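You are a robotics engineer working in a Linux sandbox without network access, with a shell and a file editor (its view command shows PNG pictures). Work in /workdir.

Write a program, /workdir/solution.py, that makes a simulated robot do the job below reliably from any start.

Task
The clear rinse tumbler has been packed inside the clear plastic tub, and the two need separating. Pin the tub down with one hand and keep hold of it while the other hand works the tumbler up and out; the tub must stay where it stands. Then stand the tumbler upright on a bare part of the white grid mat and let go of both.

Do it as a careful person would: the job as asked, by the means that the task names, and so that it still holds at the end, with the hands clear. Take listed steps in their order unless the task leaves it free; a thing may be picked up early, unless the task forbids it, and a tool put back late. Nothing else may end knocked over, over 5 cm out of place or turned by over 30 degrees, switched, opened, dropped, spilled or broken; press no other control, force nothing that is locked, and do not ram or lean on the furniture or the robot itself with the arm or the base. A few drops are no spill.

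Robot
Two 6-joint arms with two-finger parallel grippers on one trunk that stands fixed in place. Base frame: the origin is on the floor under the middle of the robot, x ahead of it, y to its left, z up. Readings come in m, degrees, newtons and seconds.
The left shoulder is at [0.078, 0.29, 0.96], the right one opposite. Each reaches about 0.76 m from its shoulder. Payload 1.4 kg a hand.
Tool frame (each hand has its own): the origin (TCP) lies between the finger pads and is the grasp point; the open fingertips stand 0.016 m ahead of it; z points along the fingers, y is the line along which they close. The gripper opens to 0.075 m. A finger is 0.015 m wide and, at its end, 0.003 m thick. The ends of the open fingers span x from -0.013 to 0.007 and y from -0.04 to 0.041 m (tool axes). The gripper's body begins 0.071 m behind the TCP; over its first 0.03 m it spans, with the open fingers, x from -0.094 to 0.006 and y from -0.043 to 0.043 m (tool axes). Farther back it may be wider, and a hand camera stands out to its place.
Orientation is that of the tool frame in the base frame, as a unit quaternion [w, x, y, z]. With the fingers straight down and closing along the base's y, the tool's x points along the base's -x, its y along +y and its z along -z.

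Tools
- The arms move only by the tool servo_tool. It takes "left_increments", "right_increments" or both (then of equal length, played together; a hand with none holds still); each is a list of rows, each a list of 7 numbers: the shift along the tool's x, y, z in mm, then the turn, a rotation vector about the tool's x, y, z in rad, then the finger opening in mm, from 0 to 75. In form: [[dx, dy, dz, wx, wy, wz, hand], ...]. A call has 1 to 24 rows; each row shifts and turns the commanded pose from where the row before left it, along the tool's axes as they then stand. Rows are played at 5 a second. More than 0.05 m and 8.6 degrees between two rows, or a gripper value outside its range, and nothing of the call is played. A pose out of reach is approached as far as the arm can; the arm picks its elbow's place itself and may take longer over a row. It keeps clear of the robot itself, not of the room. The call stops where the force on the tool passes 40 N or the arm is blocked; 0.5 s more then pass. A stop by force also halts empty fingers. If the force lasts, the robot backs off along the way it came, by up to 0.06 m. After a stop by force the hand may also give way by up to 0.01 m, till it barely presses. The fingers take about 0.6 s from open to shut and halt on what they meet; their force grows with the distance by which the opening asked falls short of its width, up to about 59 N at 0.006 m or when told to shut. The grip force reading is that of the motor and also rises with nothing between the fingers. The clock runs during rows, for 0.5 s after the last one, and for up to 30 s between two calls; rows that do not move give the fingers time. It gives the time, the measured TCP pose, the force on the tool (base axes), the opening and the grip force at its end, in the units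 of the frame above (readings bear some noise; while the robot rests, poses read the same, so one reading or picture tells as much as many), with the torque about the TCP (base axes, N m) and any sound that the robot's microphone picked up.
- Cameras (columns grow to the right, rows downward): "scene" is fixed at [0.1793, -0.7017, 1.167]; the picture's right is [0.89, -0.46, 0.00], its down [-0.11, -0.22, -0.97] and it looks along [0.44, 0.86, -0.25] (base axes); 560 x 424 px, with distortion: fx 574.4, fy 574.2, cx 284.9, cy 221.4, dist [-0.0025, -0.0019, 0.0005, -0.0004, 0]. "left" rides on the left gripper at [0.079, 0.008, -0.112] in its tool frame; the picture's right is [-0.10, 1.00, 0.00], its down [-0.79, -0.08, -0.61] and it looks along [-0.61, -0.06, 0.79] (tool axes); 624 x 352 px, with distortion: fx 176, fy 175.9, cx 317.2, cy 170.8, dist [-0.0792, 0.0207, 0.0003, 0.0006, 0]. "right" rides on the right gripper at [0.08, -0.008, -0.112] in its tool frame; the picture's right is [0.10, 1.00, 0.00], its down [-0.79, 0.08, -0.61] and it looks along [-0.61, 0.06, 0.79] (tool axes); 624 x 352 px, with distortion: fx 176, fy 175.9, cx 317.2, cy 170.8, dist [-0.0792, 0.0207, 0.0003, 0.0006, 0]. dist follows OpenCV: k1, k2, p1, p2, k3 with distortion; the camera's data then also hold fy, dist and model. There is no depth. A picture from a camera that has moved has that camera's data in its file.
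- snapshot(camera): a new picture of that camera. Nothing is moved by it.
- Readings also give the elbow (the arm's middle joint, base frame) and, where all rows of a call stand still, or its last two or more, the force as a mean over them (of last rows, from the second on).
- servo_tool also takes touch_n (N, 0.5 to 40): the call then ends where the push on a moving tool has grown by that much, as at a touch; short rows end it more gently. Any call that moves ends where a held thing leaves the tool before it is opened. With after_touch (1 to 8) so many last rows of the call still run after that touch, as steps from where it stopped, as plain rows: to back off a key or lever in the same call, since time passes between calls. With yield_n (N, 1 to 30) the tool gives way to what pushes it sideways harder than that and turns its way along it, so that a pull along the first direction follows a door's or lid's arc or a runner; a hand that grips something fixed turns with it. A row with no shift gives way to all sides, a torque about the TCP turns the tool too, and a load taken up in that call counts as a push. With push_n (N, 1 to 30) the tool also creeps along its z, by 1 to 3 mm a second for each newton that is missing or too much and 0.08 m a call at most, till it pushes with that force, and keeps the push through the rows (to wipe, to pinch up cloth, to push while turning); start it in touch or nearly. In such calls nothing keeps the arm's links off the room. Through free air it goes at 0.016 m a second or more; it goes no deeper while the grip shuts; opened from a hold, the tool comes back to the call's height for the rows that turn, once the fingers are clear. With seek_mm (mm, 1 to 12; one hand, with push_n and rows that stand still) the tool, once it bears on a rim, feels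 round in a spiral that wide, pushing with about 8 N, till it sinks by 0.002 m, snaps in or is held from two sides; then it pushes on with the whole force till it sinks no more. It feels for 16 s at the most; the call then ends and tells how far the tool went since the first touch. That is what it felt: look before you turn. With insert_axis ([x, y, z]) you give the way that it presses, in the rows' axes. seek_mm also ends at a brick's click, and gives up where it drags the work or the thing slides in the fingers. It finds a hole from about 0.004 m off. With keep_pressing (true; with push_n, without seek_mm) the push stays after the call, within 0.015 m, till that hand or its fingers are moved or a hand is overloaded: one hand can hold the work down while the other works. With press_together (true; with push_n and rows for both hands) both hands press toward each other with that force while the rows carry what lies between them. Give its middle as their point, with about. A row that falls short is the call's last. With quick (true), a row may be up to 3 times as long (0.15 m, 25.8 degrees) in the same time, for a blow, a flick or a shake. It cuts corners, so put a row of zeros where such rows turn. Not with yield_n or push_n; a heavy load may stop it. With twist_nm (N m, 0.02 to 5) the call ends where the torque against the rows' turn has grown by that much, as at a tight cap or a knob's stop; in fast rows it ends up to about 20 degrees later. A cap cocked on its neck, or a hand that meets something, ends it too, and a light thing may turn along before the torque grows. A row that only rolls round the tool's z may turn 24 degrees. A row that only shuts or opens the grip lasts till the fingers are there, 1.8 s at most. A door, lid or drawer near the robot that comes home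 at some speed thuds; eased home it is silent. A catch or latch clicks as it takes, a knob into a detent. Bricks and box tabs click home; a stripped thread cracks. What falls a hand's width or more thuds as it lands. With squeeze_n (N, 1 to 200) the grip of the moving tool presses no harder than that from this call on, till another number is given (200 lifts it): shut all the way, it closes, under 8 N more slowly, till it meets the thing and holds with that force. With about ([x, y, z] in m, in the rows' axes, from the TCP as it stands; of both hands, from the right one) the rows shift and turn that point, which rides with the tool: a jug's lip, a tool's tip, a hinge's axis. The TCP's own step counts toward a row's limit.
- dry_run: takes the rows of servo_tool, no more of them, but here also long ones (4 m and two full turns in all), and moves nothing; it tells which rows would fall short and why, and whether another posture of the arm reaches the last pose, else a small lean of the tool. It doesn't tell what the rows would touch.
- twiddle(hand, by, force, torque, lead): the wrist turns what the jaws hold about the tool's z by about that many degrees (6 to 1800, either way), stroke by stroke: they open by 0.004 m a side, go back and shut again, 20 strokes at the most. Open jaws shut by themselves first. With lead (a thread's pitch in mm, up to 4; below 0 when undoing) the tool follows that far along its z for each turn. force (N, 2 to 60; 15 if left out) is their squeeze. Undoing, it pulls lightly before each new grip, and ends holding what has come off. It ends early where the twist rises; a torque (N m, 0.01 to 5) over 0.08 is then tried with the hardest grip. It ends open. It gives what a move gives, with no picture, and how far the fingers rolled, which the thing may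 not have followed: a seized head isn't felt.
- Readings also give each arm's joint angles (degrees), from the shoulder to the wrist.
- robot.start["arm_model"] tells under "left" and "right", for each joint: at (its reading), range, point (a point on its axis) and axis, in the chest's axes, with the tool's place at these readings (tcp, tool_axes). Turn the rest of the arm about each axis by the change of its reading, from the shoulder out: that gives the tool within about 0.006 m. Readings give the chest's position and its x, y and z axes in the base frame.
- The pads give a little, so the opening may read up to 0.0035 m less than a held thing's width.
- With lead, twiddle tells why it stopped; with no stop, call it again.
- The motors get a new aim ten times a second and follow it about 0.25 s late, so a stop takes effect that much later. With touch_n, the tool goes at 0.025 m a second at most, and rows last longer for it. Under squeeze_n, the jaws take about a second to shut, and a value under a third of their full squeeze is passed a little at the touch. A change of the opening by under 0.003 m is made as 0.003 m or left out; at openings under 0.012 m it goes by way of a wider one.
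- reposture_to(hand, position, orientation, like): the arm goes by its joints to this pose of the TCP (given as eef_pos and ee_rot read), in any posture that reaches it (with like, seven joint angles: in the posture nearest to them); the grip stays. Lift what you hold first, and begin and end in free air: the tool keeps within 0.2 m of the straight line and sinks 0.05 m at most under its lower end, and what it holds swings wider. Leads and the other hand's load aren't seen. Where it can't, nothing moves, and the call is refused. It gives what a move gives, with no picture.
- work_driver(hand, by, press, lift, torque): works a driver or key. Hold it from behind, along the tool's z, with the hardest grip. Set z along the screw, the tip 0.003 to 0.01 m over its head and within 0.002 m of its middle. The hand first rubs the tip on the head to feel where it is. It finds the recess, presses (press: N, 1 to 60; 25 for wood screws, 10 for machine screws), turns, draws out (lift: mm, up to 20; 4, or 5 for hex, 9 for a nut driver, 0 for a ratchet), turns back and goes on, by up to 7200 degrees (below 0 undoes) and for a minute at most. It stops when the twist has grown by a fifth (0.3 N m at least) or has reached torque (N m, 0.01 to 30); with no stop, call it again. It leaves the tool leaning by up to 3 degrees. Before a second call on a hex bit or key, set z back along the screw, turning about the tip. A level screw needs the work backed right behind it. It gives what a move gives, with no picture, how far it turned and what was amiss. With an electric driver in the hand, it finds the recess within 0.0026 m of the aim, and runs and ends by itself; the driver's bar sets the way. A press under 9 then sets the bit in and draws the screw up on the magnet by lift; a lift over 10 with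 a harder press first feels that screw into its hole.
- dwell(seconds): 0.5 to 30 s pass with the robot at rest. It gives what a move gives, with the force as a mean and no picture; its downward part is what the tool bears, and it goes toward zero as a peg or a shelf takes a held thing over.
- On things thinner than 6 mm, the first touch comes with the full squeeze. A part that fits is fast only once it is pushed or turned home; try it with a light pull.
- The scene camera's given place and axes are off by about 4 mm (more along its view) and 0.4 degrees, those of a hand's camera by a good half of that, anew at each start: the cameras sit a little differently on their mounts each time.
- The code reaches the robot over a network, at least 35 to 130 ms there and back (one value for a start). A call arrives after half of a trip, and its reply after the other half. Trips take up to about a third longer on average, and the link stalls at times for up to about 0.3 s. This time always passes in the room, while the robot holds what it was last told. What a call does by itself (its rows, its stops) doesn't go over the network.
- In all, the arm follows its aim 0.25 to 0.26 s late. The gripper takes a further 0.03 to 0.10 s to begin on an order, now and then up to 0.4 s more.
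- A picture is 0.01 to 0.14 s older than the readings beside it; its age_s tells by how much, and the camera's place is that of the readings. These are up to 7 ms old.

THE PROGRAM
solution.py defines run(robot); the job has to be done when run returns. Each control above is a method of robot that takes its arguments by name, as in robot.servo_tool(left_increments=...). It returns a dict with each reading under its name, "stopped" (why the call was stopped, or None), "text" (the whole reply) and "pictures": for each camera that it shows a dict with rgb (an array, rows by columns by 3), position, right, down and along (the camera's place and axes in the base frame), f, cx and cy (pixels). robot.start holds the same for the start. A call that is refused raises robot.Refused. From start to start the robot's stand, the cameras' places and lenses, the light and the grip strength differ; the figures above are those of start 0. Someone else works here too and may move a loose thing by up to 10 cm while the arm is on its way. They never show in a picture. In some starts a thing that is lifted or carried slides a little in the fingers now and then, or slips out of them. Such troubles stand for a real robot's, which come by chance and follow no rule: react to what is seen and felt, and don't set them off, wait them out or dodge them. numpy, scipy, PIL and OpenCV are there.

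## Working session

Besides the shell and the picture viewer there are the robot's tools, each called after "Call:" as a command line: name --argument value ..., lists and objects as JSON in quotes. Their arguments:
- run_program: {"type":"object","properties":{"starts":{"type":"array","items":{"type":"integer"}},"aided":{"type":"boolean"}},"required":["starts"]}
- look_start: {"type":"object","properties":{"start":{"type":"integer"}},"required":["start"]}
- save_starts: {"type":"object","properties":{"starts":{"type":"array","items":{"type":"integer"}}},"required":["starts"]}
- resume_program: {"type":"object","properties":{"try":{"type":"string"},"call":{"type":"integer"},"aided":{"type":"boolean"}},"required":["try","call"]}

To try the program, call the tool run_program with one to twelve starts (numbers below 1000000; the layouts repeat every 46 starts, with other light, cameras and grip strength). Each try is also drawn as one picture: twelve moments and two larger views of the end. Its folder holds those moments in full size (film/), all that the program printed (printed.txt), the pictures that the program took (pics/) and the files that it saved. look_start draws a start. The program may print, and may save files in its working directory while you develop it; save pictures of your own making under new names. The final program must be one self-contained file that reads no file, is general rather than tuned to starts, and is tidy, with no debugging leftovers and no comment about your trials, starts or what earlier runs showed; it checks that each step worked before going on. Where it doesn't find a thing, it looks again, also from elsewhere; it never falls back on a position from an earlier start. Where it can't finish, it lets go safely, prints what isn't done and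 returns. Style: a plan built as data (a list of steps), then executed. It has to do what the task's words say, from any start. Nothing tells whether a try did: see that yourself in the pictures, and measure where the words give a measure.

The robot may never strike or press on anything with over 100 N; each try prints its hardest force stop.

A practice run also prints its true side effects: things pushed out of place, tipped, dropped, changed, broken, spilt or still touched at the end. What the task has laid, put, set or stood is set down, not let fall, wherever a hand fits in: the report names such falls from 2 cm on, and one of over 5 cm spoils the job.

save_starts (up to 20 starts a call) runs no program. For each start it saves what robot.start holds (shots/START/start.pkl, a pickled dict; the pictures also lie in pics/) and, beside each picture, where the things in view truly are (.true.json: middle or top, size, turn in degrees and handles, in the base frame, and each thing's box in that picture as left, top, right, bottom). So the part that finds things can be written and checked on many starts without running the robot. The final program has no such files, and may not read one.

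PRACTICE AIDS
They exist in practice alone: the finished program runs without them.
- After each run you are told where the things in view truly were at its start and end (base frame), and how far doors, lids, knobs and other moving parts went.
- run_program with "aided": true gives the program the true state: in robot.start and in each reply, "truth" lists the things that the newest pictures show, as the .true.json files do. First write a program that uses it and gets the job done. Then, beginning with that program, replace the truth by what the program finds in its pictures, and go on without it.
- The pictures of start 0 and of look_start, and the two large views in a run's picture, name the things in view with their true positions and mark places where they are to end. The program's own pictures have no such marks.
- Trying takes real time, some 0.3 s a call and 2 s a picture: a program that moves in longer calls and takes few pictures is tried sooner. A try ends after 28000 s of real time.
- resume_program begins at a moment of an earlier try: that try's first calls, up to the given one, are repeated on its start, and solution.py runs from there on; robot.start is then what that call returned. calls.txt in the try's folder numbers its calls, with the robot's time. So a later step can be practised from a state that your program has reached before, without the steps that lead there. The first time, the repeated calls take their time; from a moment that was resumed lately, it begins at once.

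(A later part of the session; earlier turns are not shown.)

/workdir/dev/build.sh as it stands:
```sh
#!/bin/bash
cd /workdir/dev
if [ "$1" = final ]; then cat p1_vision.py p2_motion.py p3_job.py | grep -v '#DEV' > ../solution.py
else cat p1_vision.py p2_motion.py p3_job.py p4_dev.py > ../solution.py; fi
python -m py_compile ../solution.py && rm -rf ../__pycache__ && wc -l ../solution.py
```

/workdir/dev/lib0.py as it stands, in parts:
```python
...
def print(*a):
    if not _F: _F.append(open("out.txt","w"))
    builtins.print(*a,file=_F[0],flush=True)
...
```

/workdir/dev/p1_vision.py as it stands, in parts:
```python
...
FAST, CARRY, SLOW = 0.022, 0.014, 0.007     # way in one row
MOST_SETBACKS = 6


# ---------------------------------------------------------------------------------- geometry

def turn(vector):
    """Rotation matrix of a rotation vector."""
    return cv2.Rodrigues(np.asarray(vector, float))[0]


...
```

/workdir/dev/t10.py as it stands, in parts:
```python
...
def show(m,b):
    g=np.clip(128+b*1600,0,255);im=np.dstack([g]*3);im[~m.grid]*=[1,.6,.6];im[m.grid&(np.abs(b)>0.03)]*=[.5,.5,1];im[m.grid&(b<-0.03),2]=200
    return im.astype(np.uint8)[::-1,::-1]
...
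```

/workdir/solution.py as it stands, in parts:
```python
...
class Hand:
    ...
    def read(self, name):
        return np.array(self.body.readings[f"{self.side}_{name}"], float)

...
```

```bash
cd /workdir && sed -n 330,720p solution.py
```

```text
def dark_lines(view):
    tone = smooth(view.tone, 0.9)
    closed = cv2.morphologyEx(tone, cv2.MORPH_CLOSE, cv2.getStructuringElement(cv2.MORPH_ELLIPSE, (7, 7)))
    return np.clip((closed - tone) / 0.2, 0, 1)


def rim_seeds(view, rim, reach):
    """Places and axes at which a ring as wide as the rim lies on dark lines, the best first."""
    lines = dark_lines(view)
    cell, border = np.array([0.005, 0.002, 0.002]), np.array([6, 20, 20])
    points, layers = [], []
    for level in range(-11, 12):
        grid, pixels = view.plan(rim[2] + level * cell[0], rim, reach + border[1] * cell[1], cell[1])
        layer = sample(lines, pixels) * view.inside(pixels)
        layers.append(smooth(layer, 0.8) - 0.6 * smooth(layer, 4))
        points.append(grid)
    layers = np.array(layers)

    def window(volume, offset):
        return volume[tuple(slice(edge + shift, size - edge + shift)
                            for edge, shift, size in zip(border, offset, layers.shape))]

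    centres, seeds = window(np.array(points), (0, 0, 0)), []
    for axis in LEANING_AXES:
        offsets = np.round(np.roll(circle(np.zeros(3), RIM_RADIUS, 48, axis), 1, 1) / cell).astype(int)
        match = sum(window(layers, offset) for offset in offsets)
        match[~shows_opening(view, centres, axis)] = -np.inf
        for _ in range(3):
            peak = np.unravel_index(match.argmax(), match.shape)
            seeds.append((match[peak], centres[peak], axis))
            match[:, np.linalg.norm(centres[peak[0]] - centres[peak], axis=-1) < 0.02] = -np.inf
    return [seed[1:] for seed in sorted(seeds, key=lambda seed: -seed[0])]


def find_tumblers(view, rim, reach):
    """Standing or leaning tumblers whose rim is within reach of a place, the likeliest first."""
    fits = [fit_tumbler(view, centre, axis, may_lean=True) for centre, axis in rim_seeds(view, rim, reach)[:24]]
    kept = []
    for fit in sorted(fits, key=lambda fit: -fit.score):
        if fit.score > SURE_SCORE and all(np.linalg.norm(fit.rim - other.rim) > 0.02 for other in kept):
            kept.append(upright_unless_leaning(view, fit))
    return sorted(kept, key=lambda fit: -fit.score)[:3]


def upright_unless_leaning(view, fit):
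    upright = fit_tumbler(view, fit.rim)
    return fit if fit.lean > np.radians(2.5) and fit.score > upright.score + 0.05 else upright


# ---------------------------------------------------------------------------------- the tub

Tub = namedtuple("Tub", "foot length_axis score")
TUB_RIM_LINE = rounded_box(TUB_HALF_LENGTH, TUB_HALF_WIDTH, 0.027, TUB_HEIGHT - 0.001, 110)
TUB_FOOT_LINE = rounded_box(0.070, 0.034, 0.020, 0.002, 90)
TUB_HEADINGS, TUB_OFFSETS = np.mgrid[0:2 * np.pi:np.radians(2), 0:0.043:0.002].reshape(2, -1)
TUB_AXES = np.column_stack([np.cos(TUB_HEADINGS), np.sin(TUB_HEADINGS), 0 * TUB_HEADINGS])


def tub_scores(view, tone, poses, z):
    """For poses (x, y, yaw): how much of the tub's outline is darker inside than outside."""
    total = count = 0
    cos, sin = np.cos(poses[:, 2:]), np.sin(poses[:, 2:])
    for line in (TUB_RIM_LINE, TUB_FOOT_LINE):
        x = poses[:, :1] + cos * line[:, 0] - sin * line[:, 1]
        y = poses[:, 1:2] + sin * line[:, 0] + cos * line[:, 1]
        points = np.stack([x, y, np.full_like(x, z + line[0, 2])], -1)
        pixels = view.project(points)
        outward = -loop_normals(pixels)
        step = sample(tone, pixels + 1.3 * outward) - sample(tone, pixels - 1.3 * outward)
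        weight = view.visible(pixels)
        if line is TUB_FOOT_LINE:
            weight *= (loop_normals(points[..., :2]) * (view.position - points)[..., :2]).sum(-1) > 0.02
        total = total + (np.tanh(step / 0.05) * weight).sum(1)
        count = count + weight.sum(1)
    return total / np.maximum(count, 100)


def fit_tub(view, foot, length_axis, reach=0.004):
    tone = smooth(view.tone, 0.8)
    pose = np.array([foot[0], foot[1], np.arctan2(length_axis[1], length_axis[0])])
    nudges = np.stack(np.meshgrid(*[np.linspace(-1, 1, 5)] * 3), -1).reshape(-1, 3) * [reach, reach, 0.05]
    for scale in (1, 0.5, 0.25, 0.12):
        poses = pose + scale * nudges
        scores = tub_scores(view, tone, poses, foot[2])
        pose = poses[scores.argmax()]
    return Tub(np.array([pose[0], pose[1], foot[2]]), turn(UP * pose[2])[:, 0], float(scores.max()))


def tub_evidence(view, tumbler):
    """A score for each way in which the tub may stand, with the tumbler wedged between its long walls."""
    feet = tumbler.foot + TUB_OFFSETS[:, None] * TUB_AXES
    poses = np.column_stack([feet[:, :2], TUB_HEADINGS])
    return tub_scores(view, smooth(view.tone, 0.8), poses, tumbler.lowest - TUB_FLOOR)


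def likeliest_tub(tumbler, evidence):
    """The tub that fits several views best; its length axis points to the end that has room."""
    scores = np.mean(evidence, 0)
    weights = np.maximum(scores - scores.max() + 0.05, 0) * (TUB_AXES @ TUB_AXES[scores.argmax()] > 0.985)
    axis, offset = unit(weights @ TUB_AXES), np.average(TUB_OFFSETS, weights=weights)
    return Tub(flat(tumbler.foot) + offset * axis + (tumbler.lowest - TUB_FLOOR) * UP, axis, float(scores.max()))


# ---------------------------------------------------------------------------------- the mat

class Mat:
    """The grid mat as one view shows it: its height and how much bare grid lies round each point."""

    STEP = 0.0015

    def __init__(self, view, centre, reach):
        self.rectify(view, centre[2], centre, reach)
        wave = self.grid_wave(0.2)
        z = view.position[2] - (view.position[2] - centre[2]) * GRID_PITCH * np.linalg.norm(wave)
        self.rectify(view, z, centre, reach)
        wave = self.grid_wave(0.03)
        self.z = z

        strength = []
        for direction in (wave, np.array([-wave[1], wave[0]])):
            phase = 2 * np.pi * self.points[..., :2] @ direction
            parts = [smooth_over(self.lines * part, self.seen, 0.007 / self.STEP)
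                     for part in (np.cos(phase), np.sin(phase))]
            strength.append(2 * np.hypot(*parts))
        strength = np.maximum(*strength) * self.seen
        typical = cv2.erode(strength, np.ones((20, 20), np.uint8)).max()
        grid = strength > max(0.55 * typical, 0.012)

        # With the lines wiped off, a clear thing on the grid shows as a sharp change of shade.
        shade = cv2.morphologyEx(smooth(self.tone, 0.8), cv2.MORPH_CLOSE, np.ones((7, 7), np.uint8))
        shade = smooth_over(shade, self.seen, 0.003 / self.STEP)
        plain = grid
        for _ in range(4):
            plain = grid & (np.abs(shade - smooth_over(shade, plain, 0.016 / self.STEP)) < 0.03)
        patches = ndimage.label(ndimage.binary_opening(~plain, np.ones((3, 5))))[0]
        self.bare = grid & ((patches == 0) | (np.bincount(patches.ravel())[patches] * self.STEP ** 2 < 1e-4))
        self.room = ndimage.distance_transform_edt(np.pad(self.bare, 1))[1:-1, 1:-1] * self.STEP

    def rectify(self, view, z, centre, reach):
        self.points, pixels = view.plan(z, centre, reach, self.STEP)
        self.seen = (view.visible(pixels) > 0.99).astype(np.float32)
        self.tone = sample(view.tone, pixels)
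        detail = self.tone - smooth_over(self.tone, self.seen, 0.004 / self.STEP)
        self.lines = np.clip(detail, -0.12, 0.12) * self.seen

    def grid_wave(self, tolerance):
        """Wave vector (1/m) of the strongest set of lines that are about a grid pitch apart."""
        size = 1024
        power = np.abs(np.fft.rfft2(self.lines, (size, size)))
        waves = np.stack(np.meshgrid(np.fft.fftfreq(size, self.STEP), np.fft.rfftfreq(size, self.STEP),
                                     indexing="ij"), -1)
        power *= np.abs(np.linalg.norm(waves, axis=-1) * GRID_PITCH - 1) < tolerance
        peak = waves.reshape(-1, 2)[power.argmax()]
        weight = np.maximum(power - 0.7 * power.max(), 0) * (np.linalg.norm(waves - peak, axis=-1) < 6)
        return np.tensordot(weight, waves, 2) / weight.sum() if weight.any() else np.array([0, 1 / GRID_PITCH])

    def room_at(self, point):
        index = np.round((point[:2] - self.points[0, 0, :2]) / self.STEP).astype(int)
        return self.room[tuple(index)] if (index >= 0).all() and (index < self.room.shape).all() else 0.0

    def places(self, near, least_room):
        """Bare places, the best first: much room round them and, second to that, close to near."""
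        distance = np.linalg.norm(self.points[..., :2] - near[:2], axis=-1)
        merit = smooth(np.minimum(self.room, 0.07), 0.012 / self.STEP) - 0.04 * distance
        merit[self.room < least_room] = -np.inf
        while np.isfinite(merit.max()):
            best = self.points[np.unravel_index(merit.argmax(), merit.shape)]
            yield best
            merit[np.linalg.norm(self.points - best, axis=-1) < 0.015] = -np.inf


# ---------------------------------------------------------------------------------- the arms

class Trouble(Exception):
    """A step did not work; the message tells what was seen or felt."""


class Pose(namedtuple("Pose", "position rotation")):
    def shifted(self, shift):
        return Pose(self.position + shift, self.rotation)


def wall_grip(rim, outward, taper, tilt, up=UP):
    """The tool's pose for pinching a wall below a point of its rim, with the fingers tilted forward."""
    sign = np.sign(outward[1])
    normal = sign * (outward * np.cos(taper) - up * np.sin(taper))
    down = -up * np.cos(taper) - outward * np.sin(taper)
    forward = sign * np.cross(outward, up)
    along = down * np.cos(tilt) + forward * np.sin(tilt)
    # A finger is a wedge, so the middle of where it crosses the rim lies ahead of the grasp point.
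    ahead = 0.0105 - 0.011 * tilt
    return Pose(rim + GRIP_DEPTH * down - ahead * forward, np.column_stack([np.cross(normal, along), normal, along]))


class Arm:
    """The kinematics of one arm."""

    def __init__(self, start, side):
        model = start["arm_model"][side]
        chest, origin = np.array(start["chest axes"]).T, np.array(start["chest position"])
        self.joints = [index for index, axis in enumerate(model["axis"]) if np.any(axis)]
        self.home = np.radians(model["at"])[self.joints]
        self.limits = np.radians(model["range"])[self.joints]
        self.limits[ELBOW, 0] = LEAST_ELBOW_BEND
        self.points = np.array(model["point"])[self.joints] @ chest.T + origin
        self.axes = unit(np.array(model["axis"])[self.joints] @ chest.T)
        self.tool = Pose(chest @ model["tcp"] + origin,
                         Rotation.from_matrix(chest @ np.array(model["tool_axes"]).T).as_matrix())

    def forward(self, angles):
        """The tool's pose and Jacobian."""
        rotation, shift, axes, points = np.eye(3), np.zeros(3), [], []
        for axis, point, angle in zip(self.axes, self.points, angles - self.home):
            axes.append(rotation @ axis)
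            points.append(rotation @ point + shift)
            rotation = rotation @ turn(axis * angle)
            shift = points[-1] - rotation @ point
        pose = Pose(rotation @ self.tool.position + shift, rotation @ self.tool.rotation)
        return pose, np.vstack([np.cross(axes, pose.position - np.array(points)).T, np.transpose(axes)])

    def solve(self, goal, angles):
        """The joint angles of a pose, or None where the arm does not reach it."""
        for _ in range(40):
            pose, jacobian = self.forward(angles)
            error = np.r_[goal.position - pose.position, turn_of(goal.rotation @ pose.rotation.T)]
            if np.linalg.norm(error) < 2e-5:
                return angles
            change = np.linalg.solve(jacobian.T @ jacobian + 1e-5 * np.eye(6), jacobian.T @ error)
            angles = angles + change * min(1, 0.3 / np.abs(change).max())
        return None

    def margin(self, goal):
        """How far the joints stay from their limits at a pose."""
        angles = self.solve(goal, self.home)
        if angles is None:
            return -np.inf
        return np.minimum(angles - self.limits[:, 0], self.limits[:, 1] - angles).min()


class Hand:
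    """One hand with its camera. Its poses are meant as that camera sees them, once levelled.

    The joints are soft, so each command leads the wanted angles by the joints' friction, by what
    the load will bend them, and by a bias that is learnt from where the earlier moves ended.
    """

    def __init__(self, body, side):
        self.body, self.side = body, side
        self.sign = 1 if side == "left" else -1
        self.arm = Arm(body.readings, side)
        self.skew = np.eye(3)
        self.opening = OPENING
        self.start_afresh()

    def read(self, name):
        return np.array(self.body.readings[f"{self.side}_{name}"], float)

    @property
    def read_pose(self):
        return Pose(self.read("eef_pos"), Rotation.from_quat(np.roll(self.read("ee_rot"), -1)).as_matrix())

    @property
    def pose(self):
        return Pose(self.read_pose.position, self.skew @ self.read_pose.rotation)

    @property
    def angles(self):
        told = np.radians(self.read("joint angles"))[self.arm.joints]
        solved = self.arm.solve(self.read_pose, told)
        return told if solved is None else solved

    @property
    def width(self):
        return float(self.read("grip_width"))

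    @property
    def holds_wall(self):
        return self.opening == 0 and WALL_WIDTHS[0] < self.width < WALL_WIDTHS[1]

    def start_afresh(self):
        """At the start and after a stop, the commanded pose is where the tool stands."""
        self.command = self.arm.forward(self.angles)[0]
        self.drag, self.bias, self.load = np.zeros((3, 6))

    def play(self, rows, **options):
        reply = self.body.servo(**{f"{self.side}_increments": rows}, **options)
        for key, why in reply.items():
            if "out of reach" in key:
                self.start_afresh()
                raise Trouble(f"the {self.side} hand fell short in {why}")

    def move(self, goal, step=FAST, load=None, learn=True, rest=1):
        """Go straight to a pose. load: the force and torque that the hand is to exert there."""
        begin, angles = self.read_pose, self.angles
        shift = goal.position - begin.position
        swing = turn_of(self.skew.T @ goal.rotation @ begin.rotation.T)
        load = self.load if load is None else load
        count = int(np.clip(np.ceil(max(np.linalg.norm(shift) / step, np.linalg.norm(swing) / (4 * step),
                                        np.linalg.norm(load - self.load) / 2)), 1, 24 - rest))
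        rows, command, drag = [], self.command, self.drag
        for part in np.arange(1, count + 1) / count:
            part = part if count < 4 else (part + (1 - np.cos(np.pi * part)) / 2) / 2
            solved = self.arm.solve(Pose(begin.position + part * shift, turn(part * swing) @ begin.rotation), angles)
            if solved is None:
                raise Trouble(f"the {self.side} hand cannot reach {goal.position.round(3)}")
            drag = np.clip(drag + 4 * (solved - angles), -JOINT_FRICTION, JOINT_FRICTION)
            angles = solved
            bend = self.arm.forward(angles)[1].T @ (self.load + part * (load - self.load)) / JOINT_STIFFNESS
            aim = self.arm.forward(angles + drag + bend + self.bias)[0]
            rows.append([*(1000 * command.rotation.T @ (aim.position - command.position)).tolist(),
                         *turn_of(command.rotation.T @ aim.rotation).tolist(), 1000 * self.opening])
            command = aim
        self.play(rows + [[0] * 6 + [1000 * self.opening]] * rest)
        self.command, self.drag, self.load = command, drag, load
        if learn:
            self.bias = self.bias + angles - self.angles

    def is_at(self, goal):
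        return (np.linalg.norm(goal.position - self.pose.position) < 0.003
                and np.linalg.norm(turn_of(goal.rotation @ self.pose.rotation.T)) < 0.02)

    def settle(self, goal, step=FAST):
        """Go to a pose in free air, and correct till the readings agree with it."""
        for _ in range(3):
            self.move(goal, step)
            if self.is_at(goal):
                break

    def best_tilt(self, tilts, poses_at):
        """The first of the tool's tilts with which the arm reaches some poses at ease."""
        def ease(tilt):
            margins = [self.arm.margin(Pose(position, self.skew.T @ rotation))
                       for position, rotation in poses_at(tilt)]
            return min(JOINT_MARGIN, *margins)

        return max(tilts, key=ease)

    def look_down_from(self, position, tilts=LOOKING_TILTS):
        def poses_at(tilt):
            return [Pose(np.array(position, float), turn([0, np.pi - tilt, 0]))]

        self.move(*poses_at(self.best_tilt(tilts, poses_at)))
        return self.look()

    def straddle(self, grip):
        """Lower the open fingers on either side of a wall."""
        for rise in (0.012, 0):
            self.move(grip.shifted(rise * UP), SLOW, learn=False)
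            if self.pose.position[2] - grip.position[2] > rise + 0.008:
                raise Trouble(f"the {self.side} hand met something above the wall")
        if not self.is_at(grip):
            self.settle(grip, SLOW)

    def pinch(self, force):
        self.opening = 0
        self.play([[0] * 7] * 2, squeeze_n=force)
        if not self.holds_wall:
            raise Trouble(f"the {self.side} fingers closed to {self.width:.4f} m, which is no wall")

    def wrench(self, force, point):
        """A force through a point, as force and torque at the tool."""
        return np.r_[force, np.cross(point - self.pose.position, force)]

    def exert(self, load):
        """Stay where the tool stands and push with a load."""
        self.move(self.pose, load=load, learn=False)

    def let_go(self):
        """Stop pushing, open the fingers and draw back till they are above all that stands here."""
        if self.load.any():
            self.exert(np.zeros(6))
        self.opening = OPENING
        self.play([[0] * 6 + [1000 * OPENING]] * 4)
        if self.width < WALL_WIDTHS[1]:
            raise Trouble(f"the {self.side} fingers did not open")
        if self.pose.position[2] < TABLE_Z + TUMBLER_HEIGHT + 0.05:
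            self.move(self.pose.shifted(0.04 * UP), SLOW)
            self.move(self.pose.shifted(-0.07 * self.pose.rotation[:, 2]))

    def look(self):
        view = View(self.body.robot.snapshot(camera=self.side)["pictures"][self.side])
        self.skew = Edges(view).camera_skew(self.body.room, self.skew)
        view.swing(self.skew, self.pose.position)
        return view


class Body:
    """The robot with its two hands and its latest readings."""
```

```bash
cd /workdir && sed -n 720,1090p solution.py
```

```text
    def __init__(self, robot):
        self.robot, self.readings = robot, dict(robot.start)
        self.room = Edges(View(robot.start["pictures"]["scene"])).room_axes()
        self.hands = [Hand(self, side) for side in ("left", "right")]

    def servo(self, **arguments):
        try:
            reply = self.robot.servo_tool(**arguments)
        except self.robot.Refused as refusal:
            raise Trouble(f"a move was refused: {refusal}") from refusal
        self.readings.update(reply)
        if reply["stopped"]:
            for hand in self.hands:
                hand.start_afresh()
            raise Trouble(reply["stopped"])
        return reply


# ---------------------------------------------------------------------------------- the job

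class Job:
    """What is known so far, and the steps of the plan."""

    def __init__(self, robot):
        self.hands = Body(robot).hands
        self.picker, self.holder = self.hands
        self.tumbler = self.tub = self.place = None
        self.evidence = []          # of how the tub stands, from each view of it
        self.seat = None            # where the tumbler's foot stood in the tub
        self.grip = None            # the picker's pose, from the foot of the upright tumbler
        self.freed = False          # the tumbler has been out of the tub
        self.lifted = False         # it hangs in the picker's fingers
        self.placed = False         # it has been seen to stand on the mat

    # Seeing and feeling

    def in_tub(self, tumbler):
        return np.linalg.norm(flat(tumbler.foot - self.tub.foot)) < 0.06

    def sight(self, view, near, reach):
        """Take the tumbler from a view, and the tub round it unless that is held. True if seen."""
        rim = flat(near) + (TABLE_Z + TUB_FLOOR + TUMBLER_HEIGHT) * UP
        for tumbler in find_tumblers(view, rim, reach):
            if not self.holder.holds_wall and (not self.freed or self.in_tub(tumbler)):
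                unmoved = self.tumbler and np.linalg.norm(tumbler.rim - self.tumbler.rim) < 0.025
                evidence = (self.evidence if unmoved else []) + [tub_evidence(view, tumbler)]
                tub = likeliest_tub(tumbler, evidence)
                if tub.score < FAIR_SCORE or tub.score + tumbler.score < 2 * SURE_SCORE:
                    continue
                self.tub, self.evidence = tub, evidence
            self.tumbler = tumbler
            return True
        return False

    def sight_again(self):
        view = self.picker.look()
        return any(self.sight(view, self.tumbler.rim, reach) for reach in (0.04, 0.18))

    def lookouts(self):
        """Hands with places and tilts to look from. A leaning tumbler shows its rim only from straight above."""
        if self.grip:
            beside = flat(self.tumbler.rim) - 0.05 * self.tub.length_axis
            for ahead in (0.04, -0.02):
                yield self.picker, beside + [ahead, 0, TABLE_Z + 0.21], PEERING_TILTS
        for x, y, z in LOOKOUTS:
            for hand in (self.picker, self.holder):
                if not hand.holds_wall:
                    yield hand, [x, hand.sign * y, z], LOOKING_TILTS

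    def sag(self):
        """How far the tumbler has slid down: the nearer to their tips it is, the more the fingers shut."""
        if not self.picker.holds_wall:
            raise Trouble("the tumbler has left the fingers")
        return np.interp(self.picker.width, SAG_WIDTHS, SAGS)

    def held(self):
        foot = self.picker.pose.position - self.grip.position - self.sag() * UP
        return Tumbler.standing_at(foot)

    # Poses

    @property
    def carry_z(self):
        """The height at which the tumbler's foot clears the tub."""
        return self.seat[2] + LIFT

    def tub_grip(self):
        rim = self.tub.foot + TUB_END_WALL * self.tub.length_axis + TUB_HEIGHT * UP

        def poses_at(tilt):
            return [wall_grip(rim + rise * UP, self.tub.length_axis, TUB_TAPER, tilt) for rise in (0, HIGH)]

        return poses_at(self.holder.best_tilt(HOLDING_TILTS, poses_at))[0]

    def righted(self, tumbler):
        """There is no room to follow a lean toward the holder; the closing fingers take that lean out."""
        toward_holder = self.tub.length_axis
        axis = unit(tumbler.axis - max(tumbler.axis @ toward_holder, 0) * toward_holder)
        return Tumbler(tumbler.rim + TUMBLER_HEIGHT / 2 * (axis - tumbler.axis), axis, tumbler.score)

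    def tumbler_grip(self, tumbler, tilt):
        """On the side away from the holder."""
        rim, axis, _ = self.righted(tumbler)
        outward = -turn_between(UP, axis) @ self.tub.length_axis
        return wall_grip(rim + (RIM_RADIUS - 0.001) * outward, outward, TUMBLER_TAPER, tilt, axis)

    def beside_place(self):
        """From here the carried tumbler does not hide its place from the picker's camera."""
        return self.place + 0.08 * self.tub.length_axis + [-0.06, 0, 0]

    def picker_tilt(self):
        stations = [self.tumbler, Tumbler.standing_at(self.beside_place()), Tumbler.standing_at(self.place)]
        return self.picker.best_tilt(PICKING_TILTS, lambda tilt: [
            self.tumbler_grip(tumbler, tilt).shifted(rise * UP) for tumbler in stations for rise in (0, HIGH)])

    def holding_at(self, point, z):
        """The picker's pose that holds the tumbler over a point, with its foot at height z."""
        return self.grip.shifted(flat(point) + (z + self.sag()) * UP)

    # Parts of steps

    def hover_over_tumbler(self):
        """Bring the picker high over its grip, following the tumbler if that has been moved."""
        for _ in range(4):
            if not self.holder.holds_wall:
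                self.holder.move(self.tub_grip().shifted(0.1 * self.tub.length_axis + HIGH * UP))
            aimed = self.tumbler
            self.picker.move(self.tumbler_grip(aimed, self.picker_tilt()).shifted(HIGH * UP))
            if not self.sight_again():
                break
            if np.linalg.norm(self.tumbler.rim - aimed.rim) < 0.025:
                return
        raise Trouble("the tumbler is no longer to be seen")

    def close_in(self, hand, grip, rise):
        """Hold a hand over its grip and look, till two views agree. The free tub goes with the tumbler."""
        for _ in range(4):
            hand.move(grip().shifted(rise * UP))
            found = find_tumblers(hand.look(), self.tumbler.rim, 0.03)
            if not found:
                break
            shift, self.tumbler = found[0].rim - self.tumbler.rim, found[0]
            if not self.holder.holds_wall:
                self.tub = self.tub._replace(foot=self.tub.foot + shift)
            if np.linalg.norm(shift) < 0.005:
                return
        raise Trouble("the tumbler is no longer where it was seen")

    def press_tub(self, force):
        self.holder.exert(self.holder.wrench(-force * UP, self.tub.foot))

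    def bearing(self, force):
        return self.picker.wrench(force * UP, self.held().rim)

    def work_loose(self, begin):
        """The tumbler is wedged in and gives slowly, so the pull grows only while it hardly rises."""
        hand, pinned_at = self.picker, self.holder.pose.position
        pull, risen = TUMBLER_WEIGHT + 1, 0.0
        for _ in range(50):
            hand.move(begin.shifted((risen + 0.002) * UP), SLOW, self.bearing(pull), learn=False, rest=10)
            if not self.holder.holds_wall or np.linalg.norm(self.holder.pose.position - pinned_at) > 0.012:
                raise Trouble("the tub does not stay down")
            if self.sag() > 0.02:
                raise Trouble("the fingers have slid up to the tumbler's rim")
            gain = hand.pose.position[2] - begin.position[2] - risen
            risen += gain
            if risen - self.sag() > 0.022:
                return
            if gain < 0.0005 and pull < MOST_PULL:
                pull += 1
                if pull + 2 > PIN_FORCE:
                    self.press_tub(pull + 2)
        raise Trouble("the tumbler does not come loose")

    def lift_clear(self):
        """Raise the tumbler till it hangs higher than the tub's rim."""
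        for _ in range(4):
            foot = self.held().foot
            if foot[2] > self.carry_z - 0.006:
                return
            self.picker.move(self.holding_at(foot, self.carry_z), SLOW, self.bearing(TUMBLER_WEIGHT))
        raise Trouble("the tumbler does not hang clear of the tub")

    def touch_down(self, point, z):
        """Lower the tumbler till what lies at about height z takes its weight."""
        hand = self.picker
        hand.move(self.holding_at(point, z + 0.015), SLOW, rest=3)
        goal, hanging = self.holding_at(point, z), hand.read("force")[2]
        for depth in np.arange(0.003, 0.08, 0.005):
            hand.move(goal.shifted(-depth * UP), SLOW / 2, learn=False, rest=3)
            self.tumbler = self.held()
            held_up_by = hand.pose.position[2] - goal.position[2] + depth
            if hand.read("force")[2] - hanging > TOUCH_FORCE and held_up_by > 0.005:
                hand.exert(np.zeros(6))
                self.lifted = False
                return
        raise Trouble("nothing was felt under the tumbler")

    # Steps

    def find_tumbler(self):
        if self.tumbler and self.sight_again():
            return
        for hand, position, tilts in self.lookouts():
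            with suppress(Trouble):
                if self.sight(hand.look_down_from(position, tilts), [position[0] + 0.05, 0], 0.28):
                    return
        raise Trouble("no standing tumbler is to be seen")

    def find_place(self):
        if self.place is not None:
            return
        self.picker, self.holder = self.hands[::1 if self.tub.length_axis[1] < 0 else -1]
        hand = self.picker
        for x, y, z in LOOKOUTS:
            view = hand.look_down_from([x, hand.sign * y, z])
            mat = Mat(view, np.array([x + 0.15, hand.sign * y, TABLE_Z + MAT_THICKNESS]), 0.25)
            place = next(mat.places(self.tumbler.rim, LEAST_ROOM / 2), None)
            for _ in range(3):
                if place is None:
                    break
                mat = Mat(hand.look_down_from(place + [-0.065, 0, 0.15]), place, 0.15)
                seen_from, place = place, next(mat.places(self.tumbler.rim, LEAST_ROOM), None)
                if place is not None and np.linalg.norm(flat(place - seen_from)) < 0.04 and on_table(place):
                    self.place = place
                    return
        raise Trouble("no bare part of the mat is to be seen")

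    def reach_tumbler(self):
        hand = self.picker
        self.hover_over_tumbler()
        tilt = self.picker_tilt()
        swing = np.linalg.norm(self.righted(self.tumbler).rim - self.tumbler.rim)
        hand.opening = min(OPENING + 2 * swing, WIDEST_OPENING)
        self.close_in(hand, lambda: self.tumbler_grip(self.tumbler, tilt), LOW if self.tumbler.lean < 0.2 else HIGH)
        hand.straddle(self.tumbler_grip(self.tumbler, tilt))
        self.grip = self.tumbler_grip(Tumbler.standing_at(np.zeros(3)), tilt)
        if self.in_tub(self.tumbler) and not self.holder.holds_wall:
            self.seat = flat(self.tumbler.foot) + self.tumbler.lowest * UP

    def pin_tub(self):
        hand = self.holder
        if not self.in_tub(self.tumbler):
            return
        if not hand.holds_wall:
            self.close_in(hand, self.tub_grip, HIGH)
            hand.settle(self.tub_grip().shifted(LOW * UP))
            self.evidence = []
            hand.straddle(self.tub_grip())
            hand.pinch(TUB_SQUEEZE)
        self.press_tub(PIN_FORCE)
        if not hand.holds_wall:
            raise Trouble("the tub has left the fingers")

    def take_tumbler(self):
        self.picker.pinch(TUMBLER_SQUEEZE)

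    def draw_out(self):
        hand = self.picker
        begin = hand.pose
        if self.in_tub(self.tumbler):
            # Over its seat the tumbler rises clear of the holder.
            astray = max((self.held().foot - self.seat) @ self.tub.length_axis, 0)
            begin = begin.shifted(-astray * self.tub.length_axis)
            self.work_loose(begin)
        self.lifted = True
        hand.move(begin.shifted(0.05 * UP), SLOW, self.bearing(TUMBLER_WEIGHT))
        self.lift_clear()
        self.freed = True

    def carry(self):
        hand = self.picker
        for _ in range(3):
            self.lift_clear()
            hand.move(self.holding_at(self.beside_place(), self.carry_z), CARRY)
            self.tumbler = self.held()
            mat = Mat(hand.look(), self.place, 0.15)
            if mat.room_at(self.place) > LEAST_ROOM:
                hand.move(self.holding_at(self.place, self.carry_z), CARRY)
                self.tumbler = self.held()
                return
            self.place = next(mat.places(self.place, LEAST_ROOM / 2), self.place)
        raise Trouble("the place on the mat is no longer bare")

    def set_down(self):
        self.picker.move(self.holding_at(self.place, self.place[2] + 0.035), CARRY)
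        mat = Mat(self.picker.look(), self.place, 0.1)
        self.touch_down(self.place, mat.z if abs(mat.z - self.place[2]) < 0.012 else self.place[2])

    def release_tumbler(self):
        self.picker.let_go()
        self.find_tumbler()
        offset = self.tumbler.rim - TUMBLER_HEIGHT * UP - self.place
        if self.tumbler.lean > np.radians(10) or np.linalg.norm(offset) > 0.02:
            raise Trouble("the tumbler does not stand upright at its place")
        self.placed = True

    def release_tub(self):
        self.holder.let_go()

    def check_tub(self):
        hand = self.holder
        for rise in (HIGH, HIGH + 0.03, HIGH + 0.06):
            hand.move(self.tub_grip().shifted(rise * UP))
            tub = fit_tub(hand.look(), self.tub.foot, self.tub.length_axis, 0.008)
            if tub.score > FAIR_SCORE:
                return
        raise Trouble("the tub is not to be seen there")

    # Setbacks

    def recover(self, step):
        """Bring the hands into a known state after a step has failed; gives the step to go on with."""
        if self.placed:
            return step
        if self.lifted and self.picker.holds_wall:
            return Job.carry
        self.lifted = False
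        with suppress(Trouble):
            self.picker.let_go()
        if not self.holder.holds_wall:
            with suppress(Trouble):
                self.holder.let_go()
        return Job.find_tumbler

    def give_up(self):
        if self.lifted and self.picker.holds_wall:
            with suppress(Trouble):
                self.lift_clear()
                self.picker.move(self.holding_at(self.place, self.carry_z), CARRY)
            with suppress(Trouble):
                self.touch_down(self.held().foot, self.place[2])
        for hand in (self.picker, self.holder):
            with suppress(Trouble):
                hand.let_go()
                hand.move(hand.pose.shifted([0, 0.05 * hand.sign, 0.02]))


PLAN = [
    ("find the tumbler", Job.find_tumbler),
    ("find a bare part of the mat", Job.find_place),
    ("reach for the tumbler", Job.reach_tumbler),
    ("pin the tub", Job.pin_tub),
    ("take hold of the tumbler", Job.take_tumbler),
    ("draw the tumbler out", Job.draw_out),
    ("carry it to the mat", Job.carry),
    ("set it down", Job.set_down),
    ("let go of the tumbler", Job.release_tumbler),
    ("let go of the tub", Job.release_tub),
    ("make sure that the tub is where it stood", Job.check_tub),
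]


def run(robot):
    job = Job(robot)
    names, steps = zip(*PLAN)
    index = setbacks = 0
    while index < len(PLAN):
        try:
            steps[index](job)
            index += 1
        except Trouble as trouble:
            print(f"Could not {names[index]}: {trouble}.")
            setbacks += 1
            if setbacks > MOST_SETBACKS:
                job.give_up()
                print("Not done:", ", ".join(names[index:]) + ".")
                return
            index = steps.index(job.recover(steps[index]))
    print("The tumbler stands on the mat and the tub is where it stood.")
```

```bash
cd /workdir && (python -m pyflakes solution.py 2>&1 | head; awk 'length > 120 {print FILENAME": "FNR": "length}' solution.py; python - <<'E'
import re,ast,collections
src=open('solution.py').read()
t=ast.parse(src)
names=set()
for n in ast.walk(t):
    if isinstance(n,(ast.FunctionDef,ast.ClassDef)): names.add(n.name)
for n in t.body:
    if isinstance(n,ast.Assign):
        for x in ast.walk(n):
            if isinstance(x,ast.Name) and isinstance(x.ctx,ast.Store): names.add(x.id)
for n in ast.walk(t):
    if isinstance(n,ast.Attribute) and isinstance(n.ctx,ast.Store): names.add(n.attr)
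for k in sorted(names):
    c=len(re.findall(r'\b'+k+r'\b',src))
    if c<2: print('once',k)
E
grep -n "SAG_WIDTHS =\|^SAGS\|SURE_SCORE, FAIR\|^FAST, CARRY\|^ELBOW" dev/p*.py)
```

```text
python3.13: No module named pyflakes
dev/p1_vision.py:34:SURE_SCORE, FAIR_SCORE = 0.55, 0.35     # how much of an outline has to show
dev/p1_vision.py:43:ELBOW, LEAST_ELBOW_BEND = 2, np.radians(38)     # a straighter arm is not where it reads
dev/p1_vision.py:55:SAG_WIDTHS = (0.0028, 0.0045, 0.005)        # what they read as the tumbler slides to their tips,
dev/p1_vision.py:56:SAGS = (0.04, 0.012, 0.0)                   # and how much lower its foot hangs then
dev/p1_vision.py:61:FAST, CARRY, SLOW = 0.022, 0.014, 0.007     # way in one row
```

```bash
cd /workdir && python - <<'E'
p='dev/p1_vision.py'
s=open(p).read()
s=s.replace("""SURE_SCORE, FAIR_SCORE = 0.55, 0.35     # how much of an outline has to show
""","""# How much of an outline has to show.
SURE_SCORE, FAIR_SCORE = 0.55, 0.35
""")
s=s.replace("""ELBOW, LEAST_ELBOW_BEND = 2, np.radians(38)     # a straighter arm is not where it reads
""","""ELBOW = 2
LEAST_ELBOW_BEND = np.radians(38)   # a straighter arm is not where it reads
""")
s=s.replace("""SAG_WIDTHS = (0.0028, 0.0045, 0.005)        # what they read as the tumbler slides to their tips,
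SAGS = (0.04, 0.012, 0.0)                   # and how much lower its foot hangs then
""","")
s=s.replace("""FAST, CARRY, SLOW = 0.022, 0.014, 0.007     # way in one row
MOST_SETBACKS = 6
""","""MOST_SETBACKS = 6

# What the fingers read as the tumbler slides to their tips, and how much lower its foot hangs then.
SAG_WIDTHS = (0.0028, 0.0045, 0.005)
SAGS = (0.04, 0.012, 0.0)

# The way that a hand goes in one row.
FAST, CARRY, SLOW = 0.022, 0.014, 0.007
""")
open(p,'w').write(s)
E
dev/build.sh final && sed -n 15,72p solution.py && cp solution.py dev/final_candidate_1.py
```

```text
1096 ../solution.py
from scipy.spatial.transform import Rotation

UP = np.array([0.0, 0.0, 1.0])
TABLE_Z = 0.76

RIM_RADIUS = 0.0385
TUMBLER_HEIGHT = 0.092
FOOT_RADIUS = 0.035
FLOOR_RING_RADIUS = 0.0337      # the line where the tumbler's floor meets its wall
FLOOR_RING_DEPTH = 0.0824       # below the rim
TUMBLER_TAPER = np.radians(3)
TUMBLER_WEIGHT = 3.0

TUB_HEIGHT = 0.061
TUB_FLOOR = 0.005
TUB_HALF_LENGTH, TUB_HALF_WIDTH = 0.081, 0.045
TUB_END_WALL = 0.076            # from the tub's middle to the middle of an end wall, at the top
TUB_TAPER = np.radians(5)

# How much of an outline has to show.
SURE_SCORE, FAIR_SCORE = 0.55, 0.35

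GRID_PITCH = 0.0127
MAT_THICKNESS = 0.002
LEAST_ROOM = FOOT_RADIUS + 0.008

JOINT_FRICTION = np.radians([0.1, 0.6, 0.4, 0.35, 0.25, 0.2])
JOINT_STIFFNESS = np.array([80.0, 80, 80, 40, 10, 10])
JOINT_MARGIN = np.radians(16)
ELBOW = 2
LEAST_ELBOW_BEND = np.radians(38)   # a straighter arm is not where it reads

# Forward tilts of the tool, the best first. Unlike tilts keep the two wrists apart.
LOOKING_TILTS = np.radians([25, 30, 35, 40, 45, 20, 15])
PICKING_TILTS = np.radians([32, 36, 40, 44, 26, 20])
PEERING_TILTS = np.radians([5, 10, 15, 20, 25, 30, 35])
HOLDING_TILTS = np.radians([7, 10, 13, 16, 20, 25, 30])
LOOKOUTS = [(0.39, 0.14, 0.97), (0.33, 0.18, 1.0), (0.47, 0.18, 0.97)]

OPENING, WIDEST_OPENING = 0.026, 0.074
GRIP_DEPTH = 0.013              # of the grasp point below a rim
WALL_WIDTHS = (0.001, 0.012)    # what the fingers read when they hold a wall
TUB_SQUEEZE, TUMBLER_SQUEEZE = 45, 50
PIN_FORCE, MOST_PULL, TOUCH_FORCE = 12, 20, 4.5
HIGH, LOW = 0.10, 0.048         # heights over a grip from which a hand looks
LIFT = TUB_HEIGHT - TUB_FLOOR + 0.021
MOST_SETBACKS = 6

# What the fingers read as the tumbler slides to their tips, and how much lower its foot hangs then.
SAG_WIDTHS = (0.0028, 0.0045, 0.005)
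SAGS = (0.04, 0.012, 0.0)

# The way that a hand goes in one row.
FAST, CARRY, SLOW = 0.022, 0.014, 0.007


# ---------------------------------------------------------------------------------- geometry
```

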